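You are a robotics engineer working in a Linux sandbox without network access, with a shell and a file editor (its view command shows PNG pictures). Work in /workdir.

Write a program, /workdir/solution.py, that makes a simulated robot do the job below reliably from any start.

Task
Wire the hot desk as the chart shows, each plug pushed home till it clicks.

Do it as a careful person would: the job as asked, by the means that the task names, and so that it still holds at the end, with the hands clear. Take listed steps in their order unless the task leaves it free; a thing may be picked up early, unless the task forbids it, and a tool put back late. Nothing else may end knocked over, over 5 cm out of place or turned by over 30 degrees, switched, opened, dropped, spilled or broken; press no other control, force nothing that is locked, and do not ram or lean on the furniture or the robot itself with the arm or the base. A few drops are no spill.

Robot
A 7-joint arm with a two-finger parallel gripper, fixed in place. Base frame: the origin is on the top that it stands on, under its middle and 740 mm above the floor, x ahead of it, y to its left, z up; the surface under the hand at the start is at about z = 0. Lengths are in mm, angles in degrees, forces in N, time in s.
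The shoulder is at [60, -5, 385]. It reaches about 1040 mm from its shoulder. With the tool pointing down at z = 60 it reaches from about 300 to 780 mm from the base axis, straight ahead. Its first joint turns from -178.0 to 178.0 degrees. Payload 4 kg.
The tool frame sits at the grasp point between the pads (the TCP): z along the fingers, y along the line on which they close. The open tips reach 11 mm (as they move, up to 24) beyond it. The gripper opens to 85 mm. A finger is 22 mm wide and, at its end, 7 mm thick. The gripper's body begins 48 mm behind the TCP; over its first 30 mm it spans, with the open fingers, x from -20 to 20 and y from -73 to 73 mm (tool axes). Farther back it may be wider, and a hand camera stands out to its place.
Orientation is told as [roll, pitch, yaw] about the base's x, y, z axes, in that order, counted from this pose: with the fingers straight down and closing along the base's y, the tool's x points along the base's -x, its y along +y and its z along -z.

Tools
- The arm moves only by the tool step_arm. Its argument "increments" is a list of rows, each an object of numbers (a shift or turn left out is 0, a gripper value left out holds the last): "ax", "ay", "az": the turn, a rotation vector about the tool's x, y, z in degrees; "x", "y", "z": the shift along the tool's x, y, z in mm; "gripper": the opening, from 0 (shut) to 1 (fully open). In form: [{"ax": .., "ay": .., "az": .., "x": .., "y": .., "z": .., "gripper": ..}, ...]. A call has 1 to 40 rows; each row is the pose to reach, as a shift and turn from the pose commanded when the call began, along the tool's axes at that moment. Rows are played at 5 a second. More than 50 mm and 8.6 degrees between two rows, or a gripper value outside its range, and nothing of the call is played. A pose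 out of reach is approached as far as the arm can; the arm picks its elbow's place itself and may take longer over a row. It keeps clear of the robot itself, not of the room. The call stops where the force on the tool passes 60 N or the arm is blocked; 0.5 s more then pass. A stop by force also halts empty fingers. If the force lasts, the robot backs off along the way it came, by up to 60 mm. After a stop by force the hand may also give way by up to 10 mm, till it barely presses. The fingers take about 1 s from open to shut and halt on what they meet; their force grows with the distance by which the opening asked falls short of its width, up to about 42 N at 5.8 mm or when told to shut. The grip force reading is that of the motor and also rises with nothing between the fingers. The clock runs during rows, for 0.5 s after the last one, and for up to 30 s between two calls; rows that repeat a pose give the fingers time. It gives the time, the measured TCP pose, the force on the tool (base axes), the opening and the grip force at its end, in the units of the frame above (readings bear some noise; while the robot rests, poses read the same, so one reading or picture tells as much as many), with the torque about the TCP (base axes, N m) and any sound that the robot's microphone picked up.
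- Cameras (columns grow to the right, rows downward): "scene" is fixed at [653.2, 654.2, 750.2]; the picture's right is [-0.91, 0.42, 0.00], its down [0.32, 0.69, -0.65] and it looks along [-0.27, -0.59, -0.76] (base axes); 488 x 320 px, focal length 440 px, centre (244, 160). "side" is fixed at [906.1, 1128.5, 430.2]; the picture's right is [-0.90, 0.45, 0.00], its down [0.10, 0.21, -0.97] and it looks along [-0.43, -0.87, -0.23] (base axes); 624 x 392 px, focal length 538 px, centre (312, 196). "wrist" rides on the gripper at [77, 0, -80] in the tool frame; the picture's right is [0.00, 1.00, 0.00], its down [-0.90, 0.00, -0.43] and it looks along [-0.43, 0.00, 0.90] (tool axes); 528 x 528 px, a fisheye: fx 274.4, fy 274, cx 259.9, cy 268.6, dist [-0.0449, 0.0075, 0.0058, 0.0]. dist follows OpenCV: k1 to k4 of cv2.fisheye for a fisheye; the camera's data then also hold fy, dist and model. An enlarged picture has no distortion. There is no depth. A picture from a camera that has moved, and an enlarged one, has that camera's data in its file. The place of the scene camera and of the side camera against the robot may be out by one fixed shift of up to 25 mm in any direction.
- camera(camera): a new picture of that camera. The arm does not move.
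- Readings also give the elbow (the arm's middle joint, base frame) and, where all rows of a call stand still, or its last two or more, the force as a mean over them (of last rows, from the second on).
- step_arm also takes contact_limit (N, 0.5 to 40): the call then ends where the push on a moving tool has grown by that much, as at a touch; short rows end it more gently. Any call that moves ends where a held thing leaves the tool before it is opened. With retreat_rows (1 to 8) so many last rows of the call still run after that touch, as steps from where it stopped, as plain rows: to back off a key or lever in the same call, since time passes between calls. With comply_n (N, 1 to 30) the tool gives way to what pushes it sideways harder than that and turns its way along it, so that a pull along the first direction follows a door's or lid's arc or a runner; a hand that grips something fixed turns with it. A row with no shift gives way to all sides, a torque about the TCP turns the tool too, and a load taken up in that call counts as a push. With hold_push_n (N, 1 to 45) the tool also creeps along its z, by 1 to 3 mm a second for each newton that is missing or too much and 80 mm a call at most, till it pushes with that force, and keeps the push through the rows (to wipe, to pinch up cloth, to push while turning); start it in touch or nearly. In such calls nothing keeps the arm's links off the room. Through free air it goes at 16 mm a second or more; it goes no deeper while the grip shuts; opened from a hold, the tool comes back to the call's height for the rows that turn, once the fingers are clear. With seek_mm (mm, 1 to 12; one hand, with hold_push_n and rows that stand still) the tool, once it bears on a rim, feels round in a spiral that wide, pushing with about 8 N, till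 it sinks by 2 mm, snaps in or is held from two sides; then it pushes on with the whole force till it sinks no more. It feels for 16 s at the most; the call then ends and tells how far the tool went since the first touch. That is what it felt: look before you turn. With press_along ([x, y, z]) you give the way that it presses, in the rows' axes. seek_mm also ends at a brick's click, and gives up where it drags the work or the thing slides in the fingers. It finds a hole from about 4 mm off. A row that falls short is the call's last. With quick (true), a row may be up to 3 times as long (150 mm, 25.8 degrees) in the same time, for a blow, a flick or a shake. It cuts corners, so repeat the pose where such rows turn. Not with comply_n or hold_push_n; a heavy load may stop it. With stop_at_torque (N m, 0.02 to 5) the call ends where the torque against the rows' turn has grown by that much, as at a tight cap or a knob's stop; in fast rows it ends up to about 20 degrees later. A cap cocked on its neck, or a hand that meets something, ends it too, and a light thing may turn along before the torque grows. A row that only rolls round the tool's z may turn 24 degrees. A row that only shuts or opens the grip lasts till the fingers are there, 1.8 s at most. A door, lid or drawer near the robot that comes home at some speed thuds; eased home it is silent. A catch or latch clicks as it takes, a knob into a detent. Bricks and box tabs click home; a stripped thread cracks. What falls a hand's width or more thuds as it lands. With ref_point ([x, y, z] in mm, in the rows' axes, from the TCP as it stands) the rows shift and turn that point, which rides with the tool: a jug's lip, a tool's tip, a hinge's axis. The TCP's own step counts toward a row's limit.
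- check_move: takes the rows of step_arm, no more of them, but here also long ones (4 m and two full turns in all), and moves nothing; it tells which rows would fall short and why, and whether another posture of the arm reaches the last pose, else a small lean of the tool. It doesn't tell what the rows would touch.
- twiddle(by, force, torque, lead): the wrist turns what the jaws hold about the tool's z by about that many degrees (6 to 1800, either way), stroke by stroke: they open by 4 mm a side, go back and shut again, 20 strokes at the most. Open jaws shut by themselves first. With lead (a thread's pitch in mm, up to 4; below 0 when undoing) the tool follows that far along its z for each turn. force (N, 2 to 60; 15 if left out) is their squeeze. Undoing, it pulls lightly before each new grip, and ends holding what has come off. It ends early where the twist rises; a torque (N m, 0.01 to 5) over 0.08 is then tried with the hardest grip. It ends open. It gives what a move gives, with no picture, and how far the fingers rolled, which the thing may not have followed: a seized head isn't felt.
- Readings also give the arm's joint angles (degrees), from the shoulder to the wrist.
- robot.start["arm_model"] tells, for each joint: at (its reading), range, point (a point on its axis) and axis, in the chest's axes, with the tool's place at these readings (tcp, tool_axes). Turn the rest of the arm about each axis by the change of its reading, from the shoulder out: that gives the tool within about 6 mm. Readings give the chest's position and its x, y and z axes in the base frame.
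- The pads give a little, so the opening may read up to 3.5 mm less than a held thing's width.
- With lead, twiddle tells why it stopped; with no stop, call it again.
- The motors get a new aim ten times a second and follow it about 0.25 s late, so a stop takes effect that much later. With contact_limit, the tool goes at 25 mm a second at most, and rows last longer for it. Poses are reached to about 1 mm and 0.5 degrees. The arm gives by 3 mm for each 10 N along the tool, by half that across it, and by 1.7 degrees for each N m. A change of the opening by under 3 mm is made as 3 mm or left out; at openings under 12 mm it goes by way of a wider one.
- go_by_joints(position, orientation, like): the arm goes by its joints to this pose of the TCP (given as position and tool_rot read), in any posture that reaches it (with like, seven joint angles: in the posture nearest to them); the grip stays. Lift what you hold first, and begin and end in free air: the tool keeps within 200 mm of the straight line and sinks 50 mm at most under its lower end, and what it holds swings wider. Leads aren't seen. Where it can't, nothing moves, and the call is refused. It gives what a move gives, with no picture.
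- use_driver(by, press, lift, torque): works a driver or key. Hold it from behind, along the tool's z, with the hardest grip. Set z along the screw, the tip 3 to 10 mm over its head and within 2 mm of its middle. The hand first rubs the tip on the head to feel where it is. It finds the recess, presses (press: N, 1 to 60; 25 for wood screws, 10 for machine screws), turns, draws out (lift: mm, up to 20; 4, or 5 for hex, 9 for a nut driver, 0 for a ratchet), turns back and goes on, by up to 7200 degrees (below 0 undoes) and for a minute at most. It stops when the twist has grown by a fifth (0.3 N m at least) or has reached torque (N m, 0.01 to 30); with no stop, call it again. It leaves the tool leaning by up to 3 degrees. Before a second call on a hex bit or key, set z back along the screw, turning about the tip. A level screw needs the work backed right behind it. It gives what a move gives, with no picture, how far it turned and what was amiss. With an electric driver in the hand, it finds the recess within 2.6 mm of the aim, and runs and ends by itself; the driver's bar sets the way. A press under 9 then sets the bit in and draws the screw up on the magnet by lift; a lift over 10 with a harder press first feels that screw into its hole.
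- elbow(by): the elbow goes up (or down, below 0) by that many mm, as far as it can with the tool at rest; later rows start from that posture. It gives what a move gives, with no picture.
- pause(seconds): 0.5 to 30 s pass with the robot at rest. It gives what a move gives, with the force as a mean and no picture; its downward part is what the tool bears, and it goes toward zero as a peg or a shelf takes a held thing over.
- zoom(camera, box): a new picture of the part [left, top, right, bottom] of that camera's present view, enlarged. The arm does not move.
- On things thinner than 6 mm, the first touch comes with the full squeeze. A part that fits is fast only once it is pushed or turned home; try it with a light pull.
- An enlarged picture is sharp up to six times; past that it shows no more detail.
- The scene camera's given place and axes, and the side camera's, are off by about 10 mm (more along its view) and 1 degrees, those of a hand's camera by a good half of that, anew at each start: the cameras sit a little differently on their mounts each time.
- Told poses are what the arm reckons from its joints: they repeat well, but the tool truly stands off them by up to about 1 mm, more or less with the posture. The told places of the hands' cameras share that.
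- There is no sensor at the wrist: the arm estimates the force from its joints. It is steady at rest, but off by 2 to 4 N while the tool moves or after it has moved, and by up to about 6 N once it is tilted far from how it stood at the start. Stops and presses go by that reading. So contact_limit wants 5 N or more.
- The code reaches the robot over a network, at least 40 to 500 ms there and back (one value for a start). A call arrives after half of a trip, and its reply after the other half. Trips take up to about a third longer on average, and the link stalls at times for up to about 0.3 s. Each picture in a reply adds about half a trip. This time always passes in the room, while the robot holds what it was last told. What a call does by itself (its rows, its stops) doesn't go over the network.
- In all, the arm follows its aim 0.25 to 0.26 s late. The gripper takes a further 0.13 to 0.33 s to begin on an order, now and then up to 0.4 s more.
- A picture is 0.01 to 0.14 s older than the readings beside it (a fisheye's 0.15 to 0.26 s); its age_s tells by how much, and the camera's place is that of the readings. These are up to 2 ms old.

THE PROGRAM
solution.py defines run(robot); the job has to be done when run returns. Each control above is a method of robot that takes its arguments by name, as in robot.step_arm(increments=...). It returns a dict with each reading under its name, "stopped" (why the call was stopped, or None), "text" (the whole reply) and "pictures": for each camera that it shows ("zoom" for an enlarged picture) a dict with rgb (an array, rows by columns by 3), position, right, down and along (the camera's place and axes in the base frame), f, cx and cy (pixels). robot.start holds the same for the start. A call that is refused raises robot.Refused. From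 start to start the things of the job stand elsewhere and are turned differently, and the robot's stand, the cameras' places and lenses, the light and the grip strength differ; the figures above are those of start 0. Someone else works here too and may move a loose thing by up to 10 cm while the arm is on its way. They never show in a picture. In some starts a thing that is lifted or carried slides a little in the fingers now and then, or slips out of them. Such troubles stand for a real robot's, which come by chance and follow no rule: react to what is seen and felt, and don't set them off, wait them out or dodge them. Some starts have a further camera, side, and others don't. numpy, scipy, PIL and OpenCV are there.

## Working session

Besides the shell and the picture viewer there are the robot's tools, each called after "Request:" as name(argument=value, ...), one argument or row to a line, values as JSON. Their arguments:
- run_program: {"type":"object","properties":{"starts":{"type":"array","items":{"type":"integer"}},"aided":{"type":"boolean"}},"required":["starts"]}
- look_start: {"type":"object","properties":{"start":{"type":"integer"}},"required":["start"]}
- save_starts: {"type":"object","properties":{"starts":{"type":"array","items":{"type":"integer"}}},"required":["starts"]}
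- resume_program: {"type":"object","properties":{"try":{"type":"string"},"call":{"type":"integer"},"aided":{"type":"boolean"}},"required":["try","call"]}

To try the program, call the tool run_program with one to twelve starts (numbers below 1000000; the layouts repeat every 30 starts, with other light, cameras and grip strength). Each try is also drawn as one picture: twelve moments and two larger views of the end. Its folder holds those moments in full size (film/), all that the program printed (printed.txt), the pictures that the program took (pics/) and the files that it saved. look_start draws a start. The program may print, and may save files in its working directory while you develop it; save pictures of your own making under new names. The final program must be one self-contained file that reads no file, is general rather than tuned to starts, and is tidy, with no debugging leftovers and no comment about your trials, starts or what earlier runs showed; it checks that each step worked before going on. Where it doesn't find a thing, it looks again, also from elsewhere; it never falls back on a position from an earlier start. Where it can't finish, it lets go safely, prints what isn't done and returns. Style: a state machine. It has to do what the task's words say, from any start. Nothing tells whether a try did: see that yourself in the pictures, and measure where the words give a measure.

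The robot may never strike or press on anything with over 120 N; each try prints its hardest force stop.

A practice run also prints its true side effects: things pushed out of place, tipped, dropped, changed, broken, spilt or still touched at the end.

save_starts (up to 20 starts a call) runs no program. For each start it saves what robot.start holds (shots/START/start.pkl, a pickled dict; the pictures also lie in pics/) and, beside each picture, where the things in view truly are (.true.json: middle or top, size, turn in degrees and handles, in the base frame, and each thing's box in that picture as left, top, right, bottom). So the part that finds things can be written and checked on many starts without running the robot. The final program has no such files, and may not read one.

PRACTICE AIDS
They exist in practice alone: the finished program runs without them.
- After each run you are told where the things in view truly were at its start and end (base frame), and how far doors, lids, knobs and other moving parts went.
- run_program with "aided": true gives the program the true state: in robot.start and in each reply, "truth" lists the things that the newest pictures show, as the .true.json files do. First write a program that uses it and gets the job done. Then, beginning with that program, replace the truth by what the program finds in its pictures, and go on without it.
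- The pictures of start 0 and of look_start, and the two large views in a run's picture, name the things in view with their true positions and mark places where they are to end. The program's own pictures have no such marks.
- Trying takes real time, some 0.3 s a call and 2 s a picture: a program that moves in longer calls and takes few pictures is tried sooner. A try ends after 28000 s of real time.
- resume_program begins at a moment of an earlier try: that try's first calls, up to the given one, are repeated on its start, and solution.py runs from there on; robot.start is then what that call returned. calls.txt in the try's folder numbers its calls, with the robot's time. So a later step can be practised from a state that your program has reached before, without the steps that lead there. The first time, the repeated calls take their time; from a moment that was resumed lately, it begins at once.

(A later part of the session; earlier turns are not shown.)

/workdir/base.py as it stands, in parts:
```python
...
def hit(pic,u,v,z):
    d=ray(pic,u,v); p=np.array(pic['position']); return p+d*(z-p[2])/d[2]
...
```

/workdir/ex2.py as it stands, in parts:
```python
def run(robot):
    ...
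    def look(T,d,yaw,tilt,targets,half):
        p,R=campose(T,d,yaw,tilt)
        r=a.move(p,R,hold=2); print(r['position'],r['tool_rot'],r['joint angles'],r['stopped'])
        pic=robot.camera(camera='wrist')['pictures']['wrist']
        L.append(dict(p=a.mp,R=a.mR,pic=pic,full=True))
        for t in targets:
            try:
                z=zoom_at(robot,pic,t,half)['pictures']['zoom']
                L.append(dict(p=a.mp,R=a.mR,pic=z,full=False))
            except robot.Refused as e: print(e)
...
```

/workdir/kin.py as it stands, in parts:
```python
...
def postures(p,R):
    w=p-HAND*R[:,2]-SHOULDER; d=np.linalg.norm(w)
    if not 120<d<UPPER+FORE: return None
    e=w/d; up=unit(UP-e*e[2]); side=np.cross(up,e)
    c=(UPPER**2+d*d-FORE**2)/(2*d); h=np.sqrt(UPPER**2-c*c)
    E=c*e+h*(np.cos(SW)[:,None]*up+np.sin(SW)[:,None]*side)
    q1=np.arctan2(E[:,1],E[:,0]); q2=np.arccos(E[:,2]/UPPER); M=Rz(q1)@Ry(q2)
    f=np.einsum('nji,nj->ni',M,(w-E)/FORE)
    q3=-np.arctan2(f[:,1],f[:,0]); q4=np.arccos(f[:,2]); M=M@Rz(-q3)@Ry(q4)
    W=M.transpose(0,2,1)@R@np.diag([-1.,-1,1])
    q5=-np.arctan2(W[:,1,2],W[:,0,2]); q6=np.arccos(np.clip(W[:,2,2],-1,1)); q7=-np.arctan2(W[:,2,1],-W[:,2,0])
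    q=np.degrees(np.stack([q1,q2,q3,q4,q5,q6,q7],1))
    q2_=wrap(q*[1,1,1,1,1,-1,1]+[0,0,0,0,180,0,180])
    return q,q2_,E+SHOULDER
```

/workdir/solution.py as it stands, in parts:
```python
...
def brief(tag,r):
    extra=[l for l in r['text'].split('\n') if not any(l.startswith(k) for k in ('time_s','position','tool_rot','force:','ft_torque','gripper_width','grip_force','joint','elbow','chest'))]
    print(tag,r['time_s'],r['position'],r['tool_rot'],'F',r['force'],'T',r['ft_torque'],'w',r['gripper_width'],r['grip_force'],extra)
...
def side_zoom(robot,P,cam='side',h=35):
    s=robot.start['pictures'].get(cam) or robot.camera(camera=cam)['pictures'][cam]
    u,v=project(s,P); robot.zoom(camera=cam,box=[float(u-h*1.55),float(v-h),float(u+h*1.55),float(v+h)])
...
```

```bash
mkdir -p /workdir/src; cd /workdir; cat > src/a_geom.py <<'EOF'
"""Wire the hot desk: find the sockets and the leads, then push every plug home.

Lengths are in mm and angles in degrees.  A pose is a 4 x 4 matrix in the base frame.
"""
from collections import namedtuple
from itertools import product

import cv2
import numpy as np
from scipy import ndimage
from scipy.optimize import least_squares
from scipy.spatial.transform import Rotation

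# ------------------------------------------------------------------ the job

# Sizes are (length, width, thickness); "rounding" is the radius of the body's edges.
Kind = namedtuple("Kind", "body nose rounding")
KINDS = {
    "modular": Kind((26.0, 15.0, 13.0), (13.0, 11.7, 8.0), 2.5),
    "usb": Kind((25.0, 16.0, 10.0), (10.0, 12.0, 4.5), 2.5),
    "barrel": Kind((26.0, 12.0, 12.0), (10.0, 5.5, 5.5), 2.5),
}
BOOT_LENGTH, BOOT_RADII = 10.0, (3.7, 2.5)

# The sockets stand in one row: kind, distance along the row, height over the desk.
Port = namedtuple("Port", "kind along height")
PORTS = {
    "light USB": Port("usb", 0, 24),
    "dock POWER": Port("barrel", 75, 32),
    "dock DATA": Port("modular", 120, 32),
    "dock USB": Port("usb", 165, 32),
    "panel POWER": Port("barrel", 250, 40),
    "panel DATA": Port("modular", 300, 40),
    "panel PHONE": Port("modular", 350, 40),
    "panel SPARE": Port("modular", 400, 40),
    "phone LINE": Port("modular", 502, 30),
}
HOLES = {"modular": (13.6, 9.6), "usb": (13.8, 6.3), "barrel": (7.2, 7.2)}
PLATE = (24.6, 22.6)

# The wiring chart.
CHART = {
    "blue": ("panel DATA", "dock DATA"),
    "white": ("dock USB", "light USB"),
    "yellow": ("panel PHONE", "phone LINE"),
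    "black": ("panel POWER", "dock POWER"),
}


def kind_of(colour):
    return KINDS[PORTS[CHART[colour][0]].kind]


class Setback(Exception):
    """A step did not work."""


# ------------------------------------------------------------------ geometry

UP = np.array([0.0, 0.0, 1.0])
TOOL_DOWN = np.diag([-1.0, 1.0, -1.0])


def unit(v):
    v = np.asarray(v, float)
    return v / np.linalg.norm(v, axis=-1, keepdims=True)


def level(angle):
    """The horizontal direction at this bearing."""
    return np.array([np.cos(np.radians(angle)), np.sin(np.radians(angle)), 0.0])


def bearing(v):
    return np.degrees(np.arctan2(v[1], v[0]))


def wrap(angle):
    return (angle + 180.0) % 360.0 - 180.0


def turn(vector):
    return Rotation.from_rotvec(np.array(vector, float), degrees=True).as_matrix()


def turn_vector(matrix):
    return Rotation.from_matrix(matrix).as_rotvec(degrees=True)


def pose(place=(0, 0, 0), axes=None):
    T = np.eye(4)
    T[:3, 3] = place
    if axes is not None:
        T[:3, :3] = axes
    return T


def frame(place, x, z):
    """The pose with this x axis, and its z axis as near to z as can be."""
    x = unit(x)
    y = unit(np.cross(z, x))
    return pose(place, np.column_stack([x, y, np.cross(x, y)]))


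def inverse(T):
    return pose(-T[:3, :3].T @ T[:3, 3], T[:3, :3].T)


def place_in(T, points):
    return np.asarray(points, float) @ T[:3, :3].T + T[:3, 3]


def shifted(T, by):
    return pose(T[:3, 3] + by, T[:3, :3])


def gap(A, B):
    """Distance and angle between two poses."""
    cosine = (np.trace(A[:3, :3].T @ B[:3, :3]) - 1) / 2
    return np.linalg.norm(A[:3, 3] - B[:3, 3]), np.degrees(np.arccos(np.clip(cosine, -1, 1)))


def between(A, B, mm, degrees):
    """Evenly spaced poses from A (left out) to B."""
    distance, angle = gap(A, B)
    count = max(1, int(np.ceil(max(distance / mm, angle / degrees))))
    parts = np.arange(1, count + 1)[:, None] / count
    turns = turn(parts * turn_vector(A[:3, :3].T @ B[:3, :3]))
    places = A[:3, 3] + parts * (B[:3, 3] - A[:3, 3])
    return [pose(p, A[:3, :3] @ R) for p, R in zip(places, turns)]


def pose_of(reply):
    axes = Rotation.from_euler("xyz", reply["tool_rot"], degrees=True).as_matrix()
    return pose(reply["position"], axes @ TOOL_DOWN)


class View:
    """A picture with the pose of its camera (x right, y down, z along)."""

    def __init__(self, picture, correction=None):
        self.rgb = picture["rgb"]
        axes = np.column_stack([picture["right"], picture["down"], picture["along"]])
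        self.told = pose(picture["position"], Rotation.from_matrix(axes).as_matrix())
        self.pose = self.told if correction is None else correction @ self.told
        self.focal = np.array([picture["f"], picture.get("fy", picture["f"])])
        self.centre = np.array([picture["cx"], picture["cy"]])
        self.fisheye = picture["dist"] if picture.get("model") == "fisheye" else None

    @property
    def eye(self):
        return self.pose[:3, 3]

    def pixels(self, points):
        p = (np.asarray(points, float) - self.eye) @ self.pose[:3, :3]
        if self.fisheye is None:
            scale = 1 / np.maximum(p[..., 2], 1e-3)
        else:
            radius = np.maximum(np.hypot(p[..., 0], p[..., 1]), 1e-9)
            t = np.arctan2(radius, p[..., 2])
            scale = t * np.polyval([*self.fisheye[::-1], 1.0], t * t) / radius
        return self.centre + self.focal * p[..., :2] * scale[..., None]

    def shows(self, points, border=2):
        uv = self.pixels(points)
        return np.all((uv > border) & (uv < np.array(self.rgb.shape[1::-1]) - border), axis=-1)

    def colours(self, points, image=None):
        """The picture's colours at a two-dimensional array of points."""
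        uv = (self.pixels(points) - 0.5).astype(np.float32)
        image = self.rgb.astype(np.float32) if image is None else image
        return cv2.remap(image, uv[..., 0], uv[..., 1], cv2.INTER_LINEAR,
                         borderMode=cv2.BORDER_REPLICATE)


def lattice(T, xs, ys):
    """Points in the x-y plane of a pose: rows follow ys, columns xs."""
    return T[:3, 3] + xs[None, :, None] * T[:3, 0] + ys[:, None, None] * T[:3, 1]


EOF
cat > src/b_arm.py <<'EOF'
# ------------------------------------------------------------------ what must not be touched

FINGER_TIP = 24.0     # how far the nearly shut fingers reach beyond the TCP
FINGER_HALF = 11.0    # half of a finger's width
FULL_OPENING = 85.0


def hand_balls(opening):
    """Balls (x, y, z, radius) in the tool frame that outline the hand."""
    pad = opening / 2
    finger = [(11, pad, 24), (11, pad + 7, 24), (11, pad + 7, 5), (7, pad + 14, 16),
              (7, pad + 14, 2), (11, pad + 14, -13), (13, pad + 22, -17), (13, pad + 30, -19),
              (13, pad + 33, -25), (14, pad / 2 + 48, -45), (14, 67, -68), (20, 25, -48),
              (20, 42, -85)]
    balls = [(i * x, j * y, z, 0) for x, y, z in finger for i in (-1, 1) for j in (-1, 1)]
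    camera = [(66, -90), (90, -77), (102, -102), (79, -116)]
    balls += [(x, y, z, 0) for x, z in camera for y in (-15, 15)]
    balls += [(-54, y, z, 0) for y in (-22, 0, 22) for z in (-78, -122)]
    balls += [(68, y, -148, 16) for y in (-33, 0, 33)]
    balls += [(0, 0, z, 40) for z in (-120, -150, -185)]
    balls += [(0, 0, z, 47) for z in (-225, -265, -310)]
    return np.array(balls, float)


class Room:
    """Boxes around the robot's stand, and later around what stands on the desk."""

    def __init__(self):
        self.boxes = {}
        base = np.eye(4)
        self.add("stand", base, (-80, 136), (-130, 215), (65, 102))
        self.add("stand's foot", base, (-110, 110), (-110, 110), (0, 65))
        self.add("arm's column", base, (8, 112), (-55, 55), (100, 430))
        self.add("stand's pole", base, (-75, 5), (130, 210), (100, 1500))

    def add(self, name, T, *spans):
        spans = np.array(spans, float)
        self.boxes[name] = (T[:3, :3], place_in(T, spans.mean(axis=1)), np.ptp(spans, axis=1) / 2)
        self.axes, self.middles, self.halves = map(np.array, zip(*self.boxes.values()))

    def furnish(self, row):
        """The row's frame has x along the sockets and y towards the back of the desk."""
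        self.add("light", row, (-24, 25), (-29, 66), (0, 25))
        self.add("light's dome", row, (-19, 19), (26, 64), (0, 70))
        self.add("dock", row, (53, 187), (-29, 54), (0, 33))
        self.add("panel", row, (226, 430), (-28, 48), (0, 41))
        self.add("panel's lid", row, (226, 430), (42, 64), (0, 94))
        self.add("phone", row, (462, 590), (-29, 120), (0, 31))
        self.add("phone's keys", row, (470, 545), (30, 120), (0, 38))
        self.add("handset", row, (548, 592), (-25, 125), (0, 65))
        for step in range(4):
            self.add(f"chart {step}", row, (-60, 620), (80 + 22 * step, 380), (0, 73 * (step + 1)))
        self.add("low things beside", row, (-400, -90), (-230, 380), (0, 45))
        self.add("tall things beside", row, (-600, -130), (40, 380), (0, 300))
        self.add("back wall", row, (-1000, 1200), (340, 600), (0, 2000))
        self.add("side wall", row, (890, 1200), (-1000, 600), (0, 2000))

    def distance(self, points):
        """Signed distance from each point to the nearest box."""
        local = np.einsum("...bi,bij->...bj", points[..., None, :] - self.middles, self.axes)
        beyond = np.abs(local) - self.halves
        outside = np.linalg.norm(np.maximum(beyond, 0), axis=-1)
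        return (outside + np.minimum(beyond.max(axis=-1), 0)).min(axis=-1)

    def hand_clearance(self, poses, opening, desk=True):
        """Least free space around the hand at each of the poses."""
        poses = np.asarray(poses)
        balls = hand_balls(opening)
        points = balls[:, :3] @ poses[..., :3, :3].swapaxes(-1, -2) + poses[..., None, :3, 3]
        free = self.distance(points)
        height = points[..., 2] + (0 if desk else 100 * (balls[:, 2] > 0))
        return (np.minimum(free, height) - balls[:, 3]).min(axis=-1)

    def arm_clearance(self, elbows, wrists):
        balls = np.stack([0.4 * SHOULDER + 0.6 * elbows, elbows, 0.67 * elbows + 0.33 * wrists,
                          0.33 * elbows + 0.67 * wrists], axis=-2)
        return (self.distance(balls) - [52, 68, 52, 48]).min(axis=-1)


# ------------------------------------------------------------------ postures of the arm

SHOULDER = np.array([60.0, 0.0, 385.0])
UPPER_ARM, FOREARM, HAND = 420.8, 314.4, 309.5
JOINT_LOW = np.array([-150.0, 3, -170, 18, -170, -110, -170])
JOINT_HIGH = np.array([150.0, 120, 170, 141, 170, 110, 170])
SWIVELS = np.radians(np.arange(-80.0, 81.0, 5.0))
WRIST_TO_TOOL = np.diag([-1.0, -1.0, 1.0])


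def about(axis, angles):
    """Rotation matrices about the y (1) or z (2) axis; the angles are in radians."""
    i, j = (axis + 1) % 3, (axis + 2) % 3
    M = np.zeros(np.shape(angles) + (3, 3))
    M[..., axis, axis] = 1
    M[..., i, i] = M[..., j, j] = np.cos(angles)
    M[..., j, i] = np.sin(angles)
    M[..., i, j] = -M[..., j, i]
    return M


def forward(joints):
    """Tool poses, elbows and wrists for rows of joint angles."""
    q = np.radians(joints).T
    M = about(2, q[0]) @ about(1, q[1])
    elbows = SHOULDER + UPPER_ARM * M[..., 2]
    M = M @ about(2, -q[2]) @ about(1, q[3])
    wrists = elbows + FOREARM * M[..., 2]
    M = M @ about(2, -q[4]) @ about(1, q[5]) @ about(2, -q[6]) @ WRIST_TO_TOOL
    poses = np.tile(np.eye(4), (len(joints), 1, 1))
    poses[:, :3, :3], poses[:, :3, 3] = M, wrists + HAND * M[..., 2]
    return poses, elbows, wrists


def postures(T, room):
    """Joint angles that reach a pose, with a cost for each; it is infinite if they won't do."""
    wrist = T[:3, 3] - HAND * T[:3, 2] - SHOULDER
    reach = np.linalg.norm(wrist)
    if not 200 < reach < UPPER_ARM + FOREARM:
        return np.zeros((2 * len(SWIVELS), 7)), np.full(2 * len(SWIVELS), np.inf)
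    line = wrist / reach
    above = unit(UP - line * line[2])
    foot = (UPPER_ARM ** 2 + reach ** 2 - FOREARM ** 2) / (2 * reach)
    out = np.outer(np.cos(SWIVELS), above) + np.outer(np.sin(SWIVELS), np.cross(above, line))
    elbows = foot * line + np.sqrt(UPPER_ARM ** 2 - foot ** 2) * out
    q1, q2 = np.arctan2(elbows[:, 1], elbows[:, 0]), np.arccos(elbows[:, 2] / UPPER_ARM)
    M = about(2, q1) @ about(1, q2)
    fore = np.einsum("nji,nj->ni", M, unit(wrist - elbows))
    q3, q4 = -np.arctan2(fore[:, 1], fore[:, 0]), np.arccos(fore[:, 2])
    W = (M @ about(2, -q3) @ about(1, q4)).transpose(0, 2, 1) @ T[:3, :3] @ WRIST_TO_TOOL
    q5, q7 = -np.arctan2(W[:, 1, 2], W[:, 0, 2]), -np.arctan2(W[:, 2, 1], -W[:, 2, 0])
    q6 = np.arccos(np.clip(W[:, 2, 2], -1, 1))
    q = np.degrees(np.column_stack([q1, q2, q3, q4, q5, q6, q7]))
    q = np.vstack([q, wrap(q * [1, 1, 1, 1, 1, -1, 1] + [0, 0, 0, 0, 180, 0, 180])])
    margin = np.minimum(q - JOINT_LOW, JOINT_HIGH - q)
    free = np.tile(room.arm_clearance(elbows + SHOULDER, wrist + SHOULDER), 2)
    cost = (np.clip(1 - margin / [15, 15, 15, 8, 20, 12, 20], 0, 1) ** 2).sum(axis=1)
    cost += np.clip(1 - free / 100, 0, 1) ** 2 + 0.3 * np.tile(SWIVELS, 2) ** 2
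    cost[(margin.min(axis=1) < 0) | (free < 20)] = np.inf
    return q, cost


def joint_path(poses, room, start=None):
    """The cheapest continuous run of postures through the poses: (cost, joints)."""
    limit = np.array([22, 14, 22, 16, 45, 18, 45])
    q, total = postures(poses[0], room)
    if start is not None:
        change = np.abs(q - start) / limit
        total = np.where(change.max(axis=1) < 1, total + (change ** 2).sum(axis=1), np.inf)
    stages, parents = [q], []
    for T in poses[1:]:
        if not np.isfinite(total).any():
            break
        q, cost = postures(T, room)
        change = np.abs(q[:, None] - stages[-1][None]) / limit
        steps = np.where(change.max(axis=2) < 1, (change ** 2).sum(axis=2), np.inf) + total
        parents.append(steps.argmin(axis=1))
        total = steps.min(axis=1) + cost
        stages.append(q)
    index = total.argmin()
    if not np.isfinite(total[index]):
        return np.inf, None
    cost, joints = total[index], [stages[-1][index]]
    for q, parent in zip(stages[-2::-1], parents[::-1]):
        index = parent[index]
        joints.append(q[index])
    return cost, np.array(joints[::-1])


def joint_line(a, b, step=6.0):
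    return np.linspace(a, b, 2 + int(np.abs(b - a).max() / step))


# ------------------------------------------------------------------ the arm

class Arm:
    """Moves the arm, takes the hand camera's pictures and keeps the latest readings."""

    CORD_HEIGHT = 150.0   # the empty hand travels above the arches of the plugged cords

    def __init__(self, robot):
        self.robot = robot
        self.room = Room()
        self.sounds = []
        self.note(robot.start)
        self.wide = View(robot.start["pictures"]["wrist"])
        self.mount = inverse(self.pose) @ self.wide.told
        self.mount_error = np.eye(4)

    def note(self, reply):
        self.pose = pose_of(reply)
        self.joints = np.array(reply["joint angles"], float)
        self.opening = reply["gripper_width"]
        self.force = np.array(reply.get("mean force", reply["force"]), float)
        self.stopped = reply["stopped"]
        if reply.get("heard"):
            self.sounds.append(str(reply["heard"]))
        return reply

    def heard(self, sound, since):
        return any(sound in entry for entry in self.sounds[since:])

    def play(self, poses, opening=None, **options):
        """One call of step_arm through these poses, reckoned from the measured pose."""
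        rows = []
        for T in poses:
            step = inverse(self.pose) @ T
            values = [*step[:3, 3], *turn_vector(step[:3, :3])]
            rows.append(dict(zip(("x", "y", "z", "ax", "ay", "az"), map(float, values))))
            if opening is not None:
                rows[-1]["gripper"] = float(opening / FULL_OPENING)
        return self.note(self.robot.step_arm(increments=rows, **options))

    def move(self, T, mm=20.0, **options):
        """Go straight to a pose near by.  Tells whether the hand got there."""
        poses = between(self.pose, T, mm, 6.0)
        for first in range(0, len(poses), 38):
            part = poses[first:first + 38]
            self.play(part + part[-1:], **options)
            if self.stopped:
                return False
        distance, angle = gap(self.pose, T)
        return distance < 4 and angle < 2.5

    def settle(self, T):
        """Take out the small error that a move leaves."""
        for _ in range(3):
            distance, angle = gap(self.pose, T)
            if distance < 0.4 and angle < 0.3:
                return
            if not self.move(T):
                raise Setback("the hand does not reach its pose")

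    def fingers(self, opening):
        self.play([self.pose] * 4, opening)

    def follow(self, joints):
        """Go through a run of postures, in as few straight joint moves as keep to it."""
        joints = np.vstack([self.joints, joints])
        poses = forward(joints)[0]
        here = 0
        while here < len(joints) - 1:
            there = here + 1
            while there + 1 < len(joints) and self.keeps_to(joints[here:there + 2]):
                there += 1
            T = poses[there]
            angles = Rotation.from_matrix(T[:3, :3] @ TOOL_DOWN).as_euler("xyz", degrees=True)
            try:
                self.note(self.robot.go_by_joints(position=T[:3, 3].tolist(),
                                                  orientation=angles.tolist(),
                                                  like=joints[there].tolist()))
            except self.robot.Refused:
                self.move(T)
            if self.stopped or gap(self.pose, T)[0] > 12:
                raise Setback(f"the arm was held up on its way ({self.stopped})")
            here = there

    @staticmethod
    def keeps_to(joints):
        if np.abs(joints[-1] - joints[0]).max() > 70:
            return False
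        way = np.r_[0, np.cumsum(np.linalg.norm(np.diff(joints, axis=0), axis=1))]
        straight = joints[0] + np.outer(way / max(way[-1], 1e-6), joints[-1] - joints[0])
        planned, taken = forward(joints)[0], forward(straight)[0]
        probes = np.array([[0, 0, FINGER_TIP, 1], [90, 0, -90, 1], [0, 0, -HAND, 1]]).T
        sag = min(taken[0, 2, 3], taken[-1, 2, 3]) - taken[:, 2, 3].min()
        return np.linalg.norm((planned - taken) @ probes, axis=1).max() < 14 and sag < 35

    def is_free(self, joints):
        """Whether the empty hand can pass through these postures."""
        poses, elbows, wrists = forward(joints)
        free = self.room.hand_clearance(poses, 40.0)
        tips = poses[:, 2, 3] + FINGER_TIP * poses[:, 2, 2]
        ends = np.minimum(np.arange(len(joints)), np.arange(len(joints))[::-1])
        low = min(tips[0], tips[-1], self.CORD_HEIGHT) - 10
        return (np.all(free > np.minimum(8 + 10 * ends, 35)) and tips.min() > low
                and self.room.arm_clearance(elbows, wrists).min() > 15)

    def raised(self, joints, by):
        """Postures that lift the hand from a posture."""
        T = forward(joints[None])[0][0]
        poses = between(T, shifted(T, by * UP), 30, 10)
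        return joint_path(poses, self.room, joints)[1]

    def route(self, goal):
        """Postures that take the empty hand to a posture, or None."""
        for lift in (0, 80, 160, 260):
            out, back = ([q[None] if lift == 0 else self.raised(q, lift)
                          for q in (self.joints, goal)])
            if out is None or back is None:
                continue
            for bend in (0, 15, 35):
                middle = (out[-1] + back[-1]) / 2 - [0, bend, 0, bend / 2, 0, 0, 0]
                middle = np.clip(middle, JOINT_LOW, JOINT_HIGH)
                joints = np.vstack([self.joints, out, joint_line(out[-1], middle),
                                    joint_line(middle, back[-1]), back[::-1], goal])
                if self.is_free(joints):
                    return joints
        return None

    def travel(self, goals):
        """Take the empty hand to the first of these postures that it can get to."""
        for goal in goals:
            joints = self.route(goal)
            if joints is not None:
                return self.follow(joints)
        raise Setback("no free way for the arm")

    def aim(self, target, outward, distance, above_axis, heading=None):
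        """Put the camera at a distance from a target, which shows so many degrees over its axis.

        A heading gives the rough bearing of the picture's top; without one it is left free.
        """
        outward = unit(outward)
        headings = np.arange(0, 360, 20) if heading is None else heading + np.arange(-30, 31, 15)
        options = []
        for top in headings:
            right = np.cross(level(top), outward)
            camera = frame(target + distance * outward, right, -outward)
            T = camera @ pose(axes=turn([-above_axis, 0, 0])) @ inverse(self.mount)
            if self.room.hand_clearance(T, 40.0) > 25:
                q, cost = postures(T, self.room)
                cost = cost + np.linalg.norm(q - self.joints, axis=1) / 120
                options += [(cost[i], q[i]) for i in np.argsort(cost)[:2] if np.isfinite(cost[i])]
        self.travel([q for _, q in sorted(options, key=lambda option: option[0])[:8]])
        self.note(self.robot.pause(seconds=0.6))

    def correction(self):
        """Takes the camera's told pose to its true one, with the hand where it is now."""
        return self.pose @ self.mount_error @ inverse(self.pose)

    def picture(self):
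        return View(self.robot.camera(camera="wrist")["pictures"]["wrist"], self.correction())

    def zoom(self, target, radius):
        """An enlarged picture of what lies within a radius of a target."""
        self.wide.pose = self.pose @ self.mount_error @ self.mount
        size = np.array(self.wide.rgb.shape[1::-1])
        angle = np.arctan2(radius, np.linalg.norm(target - self.wide.eye))
        half = np.clip(self.wide.focal[0] * angle, size[0] / 12, size[0] / 3)
        middle = np.clip(self.wide.pixels(target), half + 1, size - half - 1)
        reply = self.robot.zoom(camera="wrist", box=[*map(float, middle - half),
                                                     *map(float, middle + half)])
        view = View(reply["pictures"]["zoom"], self.correction())
        view.hand = self.pose
        return view


EOF
cat > src/c_sockets.py <<'EOF'
# ------------------------------------------------------------------ finding the sockets

def clear_of_hand(view, points):
    """Which points show in the part of the hand camera's field that the fingers leave free."""
    ray = unit((points - view.eye) @ view.hand[:3, :3])
    return view.shows(points) & (ray[..., 0] > -0.52 * np.hypot(ray[..., 0], ray[..., 2]))


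def plate_likeness(rgb):
    """How much each pixel of a 2 mm plan view looks like a dark hole in a bright plate."""
    grey = np.log(rgb.min(axis=2) + 12)

    def ring(radius):
        angles = np.arange(12) * np.pi / 6
        return np.sort([ndimage.shift(grey, (radius * np.sin(a), radius * np.cos(a)), order=1,
                                      mode="nearest") for a in angles], axis=0)

    plate, device = ring(4.5), ring(9.0)
    return np.clip(np.minimum(plate[1] - grey, plate.mean(axis=0) - device[7]), 0, 0.3)


def find_row(views):
    """The likeliest frame of the row of sockets in overview pictures, and its score (0 to 1)."""
    xs, ys = np.arange(100.0, 1050, 2), np.arange(-450.0, 750, 2)
    points = lattice(pose((0, 0, 35)), xs, ys)
    likeness = np.max([plate_likeness(view.colours(points)) * clear_of_hand(view, points)
                       for view in views], axis=0)
    likeness = cv2.GaussianBlur(ndimage.grey_dilation(likeness, size=3), (0, 0), 1.0)
    peaks = np.argwhere((likeness == ndimage.maximum_filter(likeness, 5)) & (likeness > 0.05))
    along = np.array([port.along for port in PORTS.values()]) / 2
    angles = np.radians(np.arange(0, 360, 0.5))[:, None]
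    best = (0.0, None)
    for (y, x), anchor in product(peaks, along[[2, 5]]):
        X, Y = x + np.cos(angles) * (along - anchor), y + np.sin(angles) * (along - anchor)
        scores = ndimage.map_coordinates(likeness, [Y, X], order=1)[:, 1:].mean(axis=1) / 0.3
        i = scores.argmax()
        if scores[i] > best[0]:
            origin = (xs[0] + 2 * X[i, 0], ys[0] + 2 * Y[i, 0], 0)
            best = (scores[i], frame(origin, level(np.degrees(angles[i, 0])), UP))
    return best


def socket_pattern(name, per_mm):
    """What a socket looks like from above: a dark hole in a bright plate."""
    kind = PORTS[name].kind
    half = np.array(PLATE) / 2 + 2
    x, y = np.meshgrid(*[np.arange(-round(h * per_mm), round(h * per_mm) + 1) / per_mm
                         for h in half])

    def inside(size):
        return np.minimum(size[0] / 2 - np.abs(x), size[1] / 2 - np.abs(y))

    hole = HOLES[kind][0] / 2 - np.hypot(x, y) if kind == "barrel" else inside(HOLES[kind])
    device = {"light": 0.92, "panel": 0.55}.get(name.split()[0], 0.15)
    shade = device + (1 - device) * np.clip(0.5 + inside(PLATE) / 0.5, 0, 1)
    return (shade - 0.9 * np.clip(0.5 + hole / 0.9, 0, 1)).astype(np.float32)


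def find_socket(view, name, near, search):
    """Where a socket's middle shows in the plane of the pose near, or None."""
    per_mm = 4
    pattern = socket_pattern(name, per_mm)
    reach = int(search * per_mm)
    xs, ys = [np.arange(-(n // 2) - reach, n // 2 + reach + 1) / per_mm for n in pattern.shape[::-1]]
    points = lattice(near, xs, ys)
    grey = view.colours(points).mean(axis=2)
    match = cv2.matchTemplate(grey, pattern, cv2.TM_CCOEFF_NORMED)
    y, x = np.unravel_index(match.argmax(), match.shape)
    patch = points[y:y + pattern.shape[0]:6, x:x + pattern.shape[1]:6]
    on_border = not (0 < x < 2 * reach and 0 < y < 2 * reach)
    if match[y, x] < 0.85 or on_border or not clear_of_hand(view, patch).all():
        return None
    fine = [0.5 * (a - c) / (a - 2 * b + c)
            for a, b, c in (match[y, x - 1:x + 2], match[y - 1:y + 2, x])]
    return place_in(near, [(x + fine[0] - reach) / per_mm, (y + fine[1] - reach) / per_mm, 0])


def adjust(sightings, row):
    """Fit the row's frame, the sockets and the error of the camera's mount to the sightings.

    A sighting is (socket's name, hand's pose, camera's told place, told direction).
    """
    index = [list(PORTS).index(s[0]) for s in sightings]
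    hands, eyes, rays = (np.array([s[k] for s in sightings]) for k in (1, 2, 3))
    axes = hands[:, :3, :3]
    eyes = np.einsum("nji,nj->ni", axes, eyes - hands[:, :3, 3])
    rays = np.einsum("nji,nj->ni", axes, rays)
    nominal = np.array([(port.along, 0, port.height) for port in PORTS.values()], float)

    def unpack(x):
        R = turn(x[3:6])
        error = pose(x[:3] + eyes.mean(axis=0) - R @ eyes.mean(axis=0), R)
        fitted = row @ pose(x[6:9], turn([0, 0, x[9]]))
        offsets = np.column_stack([x[10:].reshape(-1, 2), np.zeros(len(PORTS))])
        return error, fitted, place_in(fitted, nominal + offsets)

    def misses(x):
        error, _, sockets = unpack(x)
        seen = np.einsum("nji,nj->ni", axes, sockets[index] - hands[:, :3, 3])
        return np.cross(seen - place_in(error, eyes), rays @ error[:3, :3].T)

    def residuals(x):
        return np.r_[misses(x).ravel() / 0.25, x[:3] / 5, x[3:6] / 0.6, x[8] / 1.0, x[10:] / 1.0]

    x = least_squares(residuals, np.zeros(10 + 2 * len(PORTS)), loss="soft_l1").x
    return (*unpack(x), np.linalg.norm(misses(x), axis=1))


EOF
cat > src/dev_collect.py <<'EOF'
import pickle
def run(robot):
    arm=Arm(robot); keep={}
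    def state(t): print(t,arm.joints.round(),arm.pose[:3,3].round())
    arm.move(shifted(arm.pose,UP*max(0,400-arm.pose[2,3])),mm=40,opening=30)
    T=480*level(20)
    arm.aim(T,UP,520,18,200); state('over')
    side=np.cross(level(20),UP)
    views=[arm.zoom(T+side*s,260) for s in (-230,230)]+[arm.zoom(T+level(20)*200,260)]
    score,row=find_row(views); print('row',score,row[:3,3],bearing(row[:3,0]))
    arm.room.furnish(row)
    sight=[]; front=bearing(-row[:3,1])
    groups=[(82,105),(325,105),(490,60)]
    for along,out,head in ((150,(0,-0.25,1),front+180),(380,(0,-0.6,1),front+180),(380,(-0.3,-0.1,1),front+90),(150,(0.2,-0.2,1),front-90),(280,(0,-0.3,1),front)):
        try: arm.aim(place_in(row,(along,0,35)),row[:3,:3]@out,340,14,head)
        except Setback as e: print('skip',along,e); continue
        state('cal'); n=0
        for g,rad in groups:
            if abs(g-along)>260: continue
            v=arm.zoom(place_in(row,(g,0,35)),rad)
            for name,p in PORTS.items():
                P=find_socket(v,name,row@pose((p.along,0,p.height)),16) if v.shows(place_in(row,(p.along,0,p.height))) else None
                if P is not None: sight.append((name,v.hand,v.eye,unit(P-v.eye))); n+=1
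        print(' seen',n)
    err,row,S,miss=adjust(sight,row); arm.mount_error=err; arm.room.furnish(row)
    np.set_printoptions(precision=2,suppress=True,linewidth=200)
    print('err',(err@arm.mount)[:3,3]-arm.mount[:3,3],turn_vector(err[:3,:3]),'row',row[:3,3],bearing(row[:3,0]),'miss',np.median(miss),miss.max())
    print(place_in(inverse(row),S)[:,:2].T)
    keep.update(row=row,err=err,over=[],close=[],sight=sight,S=S)
    for along in (80,300,520):
        T=place_in(row,(along,-170,0))
        arm.aim(T,UP,440,22); state('tile')
        keep['over'].append(arm.zoom(T,210))
    truth={}
    r=robot.camera(camera='wrist')
    for t in robot.start['truth']+r['truth']:
        if 'plug' in t['name']: truth[tuple(t['centre'])]=t
    keep['truth']=list(truth.values())
    for t in keep['truth']:
        P=np.array(t['centre']); vs=[]
        s=level(t['yaw']); s=s*np.sign(s@-row[:3,1])
        for out in (UP,UP+0.7*s):
            try: arm.aim(P,out,260,8); vs.append(arm.zoom(P,44))
            except Setback as e: print('skip',t['name'],P,e)
        keep['close'].append(vs)
    for k in ('over',): keep[k]=[v.__dict__ for v in keep[k]]
    keep['close']=[[v.__dict__ for v in vs] for vs in keep['close']]
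    pickle.dump(keep,open('keep.pkl','wb'))
EOF
cat src/a_geom.py src/b_arm.py src/c_sockets.py src/dev_collect.py > solution.py
python3 -c "
import json
from base import *
z=json.load(open('runs/004_start0/pics/052_zoom.json')); k=624/700
print(hit(z,(1200-700)*k,(668-439)*k,103))
import solution as s
q=np.array([[-0.58, 34.8, -40.61, 84.86, 23.45, 69.02, 136.55]]); print(s.forward(q)[0].round(2))
"
```

```text
[-47.801133   160.08881583 103.        ]
[[[ -1.     0.     0.   513.52]
  [  0.     1.    -0.   199.24]
  [ -0.    -0.    -1.   308.5 ]
  [  0.     0.     0.     1.  ]]]
```

Request:
run_program(
  starts=[21,12],
  aided=true,
)

```text
start 21: the program crashed; ended at 8 s after 6 calls; force stops 0; side effects: none; picture: runs/011_start21/film.png
truly, at the start (base frame, mm): blue lead middle [567.0, 210.0, 3.0]; blue plug middle [366.0, 188.0, 7.0], turned 96.0 degrees; blue plug middle [768.0, 232.0, 7.0], turned -84.0 degrees; white lead middle [434.0, 268.0, 3.0]; white plug middle [242.0, 324.0, 5.0], turned 74.0 degrees; white plug middle [626.0, 212.0, 6.0], turned -107.0 degrees; yellow lead middle [663.0, 290.0, 3.0]; yellow plug middle [461.0, 304.0, 8.0], turned 85.0 degrees; yellow plug middle [866.0, 286.0, 7.0], turned -90.0 degrees; black lead middle [566.0, 295.0, 3.0]; black plug middle [368.0, 267.0, 7.0], turned 102.0 degrees; black plug middle [765.0, 318.0, 6.0], turned -83.0 degrees
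truly, at the end (base frame, mm): blue lead middle [567.0, 210.0, 3.0]; blue plug middle [366.0, 188.0, 7.0], turned 96.0 degrees; blue plug middle [768.0, 232.0, 7.0], turned -84.0 degrees; white lead middle [434.0, 268.0, 3.0]; white plug middle [242.0, 324.0, 5.0], turned 74.0 degrees; white plug middle [626.0, 212.0, 6.0], turned -107.0 degrees; yellow lead middle [663.0, 290.0, 3.0]; yellow plug middle [461.0, 304.0, 8.0], turned 85.0 degrees; yellow plug middle [866.0, 286.0, 7.0], turned -90.0 degrees; black lead middle [566.0, 295.0, 3.0]; black plug middle [368.0, 267.0, 7.0], turned 102.0 degrees; black plug middle [765.0, 318.0, 6.0], turned -83.0 degrees
over [  41.   30.   25.   64.   -8.   94. -149.] [492. 214. 430.]
row 0.36483914 [535.98172342 383.90571123   0.        ] 179.0
skip 150 no free way for the arm
skip 380 no free way for the arm
skip 380 no free way for the arm
skip 150 no free way for the arm
skip 280 no free way for the arm
Traceback (most recent call last):
  File "solution.py", line 660, in run
    err,row,S,miss=adjust(sight,row); arm.mount_error=err; arm.room.furnish(row)
                   ~~~~~~^^^^^^^^^^^
  File "solution.py", line 612, in adjust
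    axes = hands[:, :3, :3]
           ~~~~~^^^^^^^^^^^
IndexError: too many indices for array: array is 1-dimensional, but 3 were indexed

start 12: the program ran to its end; ended at 129 s after 87 calls; force stops 0; side effects: none; picture: runs/011_start12/film.png
truly, at the start (base frame, mm): blue lead middle [293.0, 143.0, 3.0]; blue plug middle [443.0, 279.0, 7.0], turned -48.0 degrees; blue plug middle [143.0, 7.0, 7.0], turned 132.0 degrees; white lead middle [403.0, 158.0, 2.0]; white plug middle [534.0, 310.0, 5.0], turned -41.0 degrees; white plug middle [273.0, 5.0, 5.0], turned 139.0 degrees; yellow lead middle [324.0, 10.0, 3.0]; yellow plug middle [467.0, 154.0, 7.0], turned -45.0 degrees; yellow plug middle [181.0, -133.0, 7.0], turned 135.0 degrees; black lead middle [343.0, -23.0, 3.0]; black plug middle [480.0, 122.0, 6.0], turned -43.0 degrees; black plug middle [205.0, -169.0, 6.0], turned 137.0 degrees; wiring chart middle [651.0, -83.0, 140.0], turned -142.0 degrees
truly, at the end (base frame, mm): blue lead middle [293.0, 143.0, 3.0]; blue plug middle [443.0, 279.0, 7.0], turned -48.0 degrees; blue plug middle [143.0, 7.0, 7.0], turned 132.0 degrees; white lead middle [403.0, 158.0, 2.0]; white plug middle [534.0, 310.0, 5.0], turned -41.0 degrees; white plug middle [273.0, 5.0, 5.0], turned 139.0 degrees; yellow lead middle [324.0, 10.0, 3.0]; yellow plug middle [467.0, 154.0, 7.0], turned -45.0 degrees; yellow plug middle [181.0, -133.0, 7.0], turned 135.0 degrees; black lead middle [343.0, -23.0, 3.0]; black plug middle [480.0, 122.0, 6.0], turned -43.0 degrees; black plug middle [205.0, -169.0, 6.0], turned 137.0 degrees; wiring chart middle [651.0, -83.0, 140.0], turned -142.0 degrees
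over [ -1.  32. -34.  63.  13.  95. 141.] [515. 153. 430.]
row 0.9113497 [634.10911172 155.5900539    0.        ] -134.50000000000003
cal [   7.   19.  -32.  125. -126.  -42.   87.] [431. 104. 261.]
 seen 6
skip 380 no free way for the arm
cal [   6.   32.  -19.  105. -148.  -70.   34.] [414.   6. 253.]
 seen 4
cal [ 18.  12.  37. 133. -52.  30. 124.] [435.  -3. 264.]
 seen 5
cal [ 33.  14.  47. 120. -14.  45. 143.] [415. -44. 287.]
 seen 9
err [-0.69  6.16  3.07] [-0.16 -0.01 -0.08] row [637.11 162.82   0.24] -134.97308503207086 miss 0.03708908048088927 0.09842492645418886
[[ -0.2   75.06 120.02 165.02 250.03 300.04 350.04 400.03 501.95]
 [  0.06  -0.09   0.02   0.02  -0.05   0.02   0.     0.01   0.  ]]
tile [ 39.  26.  32.  86. -18.  73. 116.] [495. 164. 356.]
tile [ 55.   5.  58. 113.  -7.  67. 145.] [359.  25. 355.]
tile [ 57.  22. 155. 131. -11.  73. 163.] [ 114. -147.  355.]
skip blue plug [143.   7.   7.] no free way for the arm
skip blue plug [143.   7.   7.] no free way for the arm
skip yellow plug [ 181. -133.    7.] no free way for the arm
skip black plug [ 205. -169.    6.] no free way for the arm
```

```bash
cd /workdir && ls && wc -l src/*.py && cat src/a_geom.py
```

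```text
an1.py
an2.py
an3.py
an4.py
an5.py
base.py
cal0.pkl
ex1.py
ex2.py
ex3.py
ex4.py
ex5.py
ex6.py
ex7.py
ex8.py
exb.py
kin.py
mont.py
pics
rows.pkl
runs
shots
solution.py
src
start0
v
  180 src/a_geom.py
  347 src/b_arm.py
  108 src/c_sockets.py
   48 src/dev_collect.py
  683 total
"""Wire the hot desk: find the sockets and the leads, then push every plug home.

Lengths are in mm and angles in degrees.  A pose is a 4 x 4 matrix in the base frame.
"""
from collections import namedtuple
from itertools import product

import cv2
import numpy as np
from scipy import ndimage
from scipy.optimize import least_squares
from scipy.spatial.transform import Rotation

# ------------------------------------------------------------------ the job

# Sizes are (length, width, thickness); "rounding" is the radius of the body's edges.
Kind = namedtuple("Kind", "body nose rounding")
KINDS = {
    "modular": Kind((26.0, 15.0, 13.0), (13.0, 11.7, 8.0), 2.5),
    "usb": Kind((25.0, 16.0, 10.0), (10.0, 12.0, 4.5), 2.5),
    "barrel": Kind((26.0, 12.0, 12.0), (10.0, 5.5, 5.5), 2.5),
}
BOOT_LENGTH, BOOT_RADII = 10.0, (3.7, 2.5)

# The sockets stand in one row: kind, distance along the row, height over the desk.
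Port = namedtuple("Port", "kind along height")
PORTS = {
    "light USB": Port("usb", 0, 24),
    "dock POWER": Port("barrel", 75, 32),
    "dock DATA": Port("modular", 120, 32),
    "dock USB": Port("usb", 165, 32),
    "panel POWER": Port("barrel", 250, 40),
    "panel DATA": Port("modular", 300, 40),
    "panel PHONE": Port("modular", 350, 40),
    "panel SPARE": Port("modular", 400, 40),
    "phone LINE": Port("modular", 502, 30),
}
HOLES = {"modular": (13.6, 9.6), "usb": (13.8, 6.3), "barrel": (7.2, 7.2)}
PLATE = (24.6, 22.6)

# The wiring chart.
CHART = {
    "blue": ("panel DATA", "dock DATA"),
    "white": ("dock USB", "light USB"),
    "yellow": ("panel PHONE", "phone LINE"),
    "black": ("panel POWER", "dock POWER"),
}


def kind_of(colour):
    return KINDS[PORTS[CHART[colour][0]].kind]


class Setback(Exception):
    """A step did not work."""


# ------------------------------------------------------------------ geometry

UP = np.array([0.0, 0.0, 1.0])
TOOL_DOWN = np.diag([-1.0, 1.0, -1.0])


def unit(v):
    v = np.asarray(v, float)
    return v / np.linalg.norm(v, axis=-1, keepdims=True)


def level(angle):
    """The horizontal direction at this bearing."""
    return np.array([np.cos(np.radians(angle)), np.sin(np.radians(angle)), 0.0])


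def bearing(v):
    return np.degrees(np.arctan2(v[1], v[0]))


def wrap(angle):
    return (angle + 180.0) % 360.0 - 180.0


def turn(vector):
    return Rotation.from_rotvec(np.array(vector, float), degrees=True).as_matrix()


def turn_vector(matrix):
    return Rotation.from_matrix(matrix).as_rotvec(degrees=True)


def pose(place=(0, 0, 0), axes=None):
    T = np.eye(4)
    T[:3, 3] = place
    if axes is not None:
        T[:3, :3] = axes
    return T


def frame(place, x, z):
    """The pose with this x axis, and its z axis as near to z as can be."""
    x = unit(x)
    y = unit(np.cross(z, x))
    return pose(place, np.column_stack([x, y, np.cross(x, y)]))


def inverse(T):
    return pose(-T[:3, :3].T @ T[:3, 3], T[:3, :3].T)


def place_in(T, points):
    return np.asarray(points, float) @ T[:3, :3].T + T[:3, 3]


def shifted(T, by):
    return pose(T[:3, 3] + by, T[:3, :3])


def gap(A, B):
    """Distance and angle between two poses."""
    cosine = (np.trace(A[:3, :3].T @ B[:3, :3]) - 1) / 2
    return np.linalg.norm(A[:3, 3] - B[:3, 3]), np.degrees(np.arccos(np.clip(cosine, -1, 1)))


def between(A, B, mm, degrees):
    """Evenly spaced poses from A (left out) to B."""
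    distance, angle = gap(A, B)
    count = max(1, int(np.ceil(max(distance / mm, angle / degrees))))
    parts = np.arange(1, count + 1)[:, None] / count
    turns = turn(parts * turn_vector(A[:3, :3].T @ B[:3, :3]))
    places = A[:3, 3] + parts * (B[:3, 3] - A[:3, 3])
    return [pose(p, A[:3, :3] @ R) for p, R in zip(places, turns)]


def pose_of(reply):
    axes = Rotation.from_euler("xyz", reply["tool_rot"], degrees=True).as_matrix()
    return pose(reply["position"], axes @ TOOL_DOWN)


class View:
    """A picture with the pose of its camera (x right, y down, z along)."""

    def __init__(self, picture, correction=None):
        self.rgb = picture["rgb"]
        axes = np.column_stack([picture["right"], picture["down"], picture["along"]])
        self.told = pose(picture["position"], Rotation.from_matrix(axes).as_matrix())
        self.pose = self.told if correction is None else correction @ self.told
        self.focal = np.array([picture["f"], picture.get("fy", picture["f"])])
        self.centre = np.array([picture["cx"], picture["cy"]])
        self.fisheye = picture["dist"] if picture.get("model") == "fisheye" else None

    @property
    def eye(self):
        return self.pose[:3, 3]

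    def pixels(self, points):
        p = (np.asarray(points, float) - self.eye) @ self.pose[:3, :3]
        if self.fisheye is None:
            scale = 1 / np.maximum(p[..., 2], 1e-3)
        else:
            radius = np.maximum(np.hypot(p[..., 0], p[..., 1]), 1e-9)
            t = np.arctan2(radius, p[..., 2])
            scale = t * np.polyval([*self.fisheye[::-1], 1.0], t * t) / radius
        return self.centre + self.focal * p[..., :2] * scale[..., None]

    def shows(self, points, border=2):
        uv = self.pixels(points)
        return np.all((uv > border) & (uv < np.array(self.rgb.shape[1::-1]) - border), axis=-1)

    def colours(self, points, image=None):
        """The picture's colours at a two-dimensional array of points."""
        uv = (self.pixels(points) - 0.5).astype(np.float32)
        image = self.rgb.astype(np.float32) if image is None else image
        return cv2.remap(image, uv[..., 0], uv[..., 1], cv2.INTER_LINEAR,
                         borderMode=cv2.BORDER_REPLICATE)


def lattice(T, xs, ys):
    """Points in the x-y plane of a pose: rows follow ys, columns xs."""
    return T[:3, 3] + xs[None, :, None] * T[:3, 0] + ys[:, None, None] * T[:3, 1]
```

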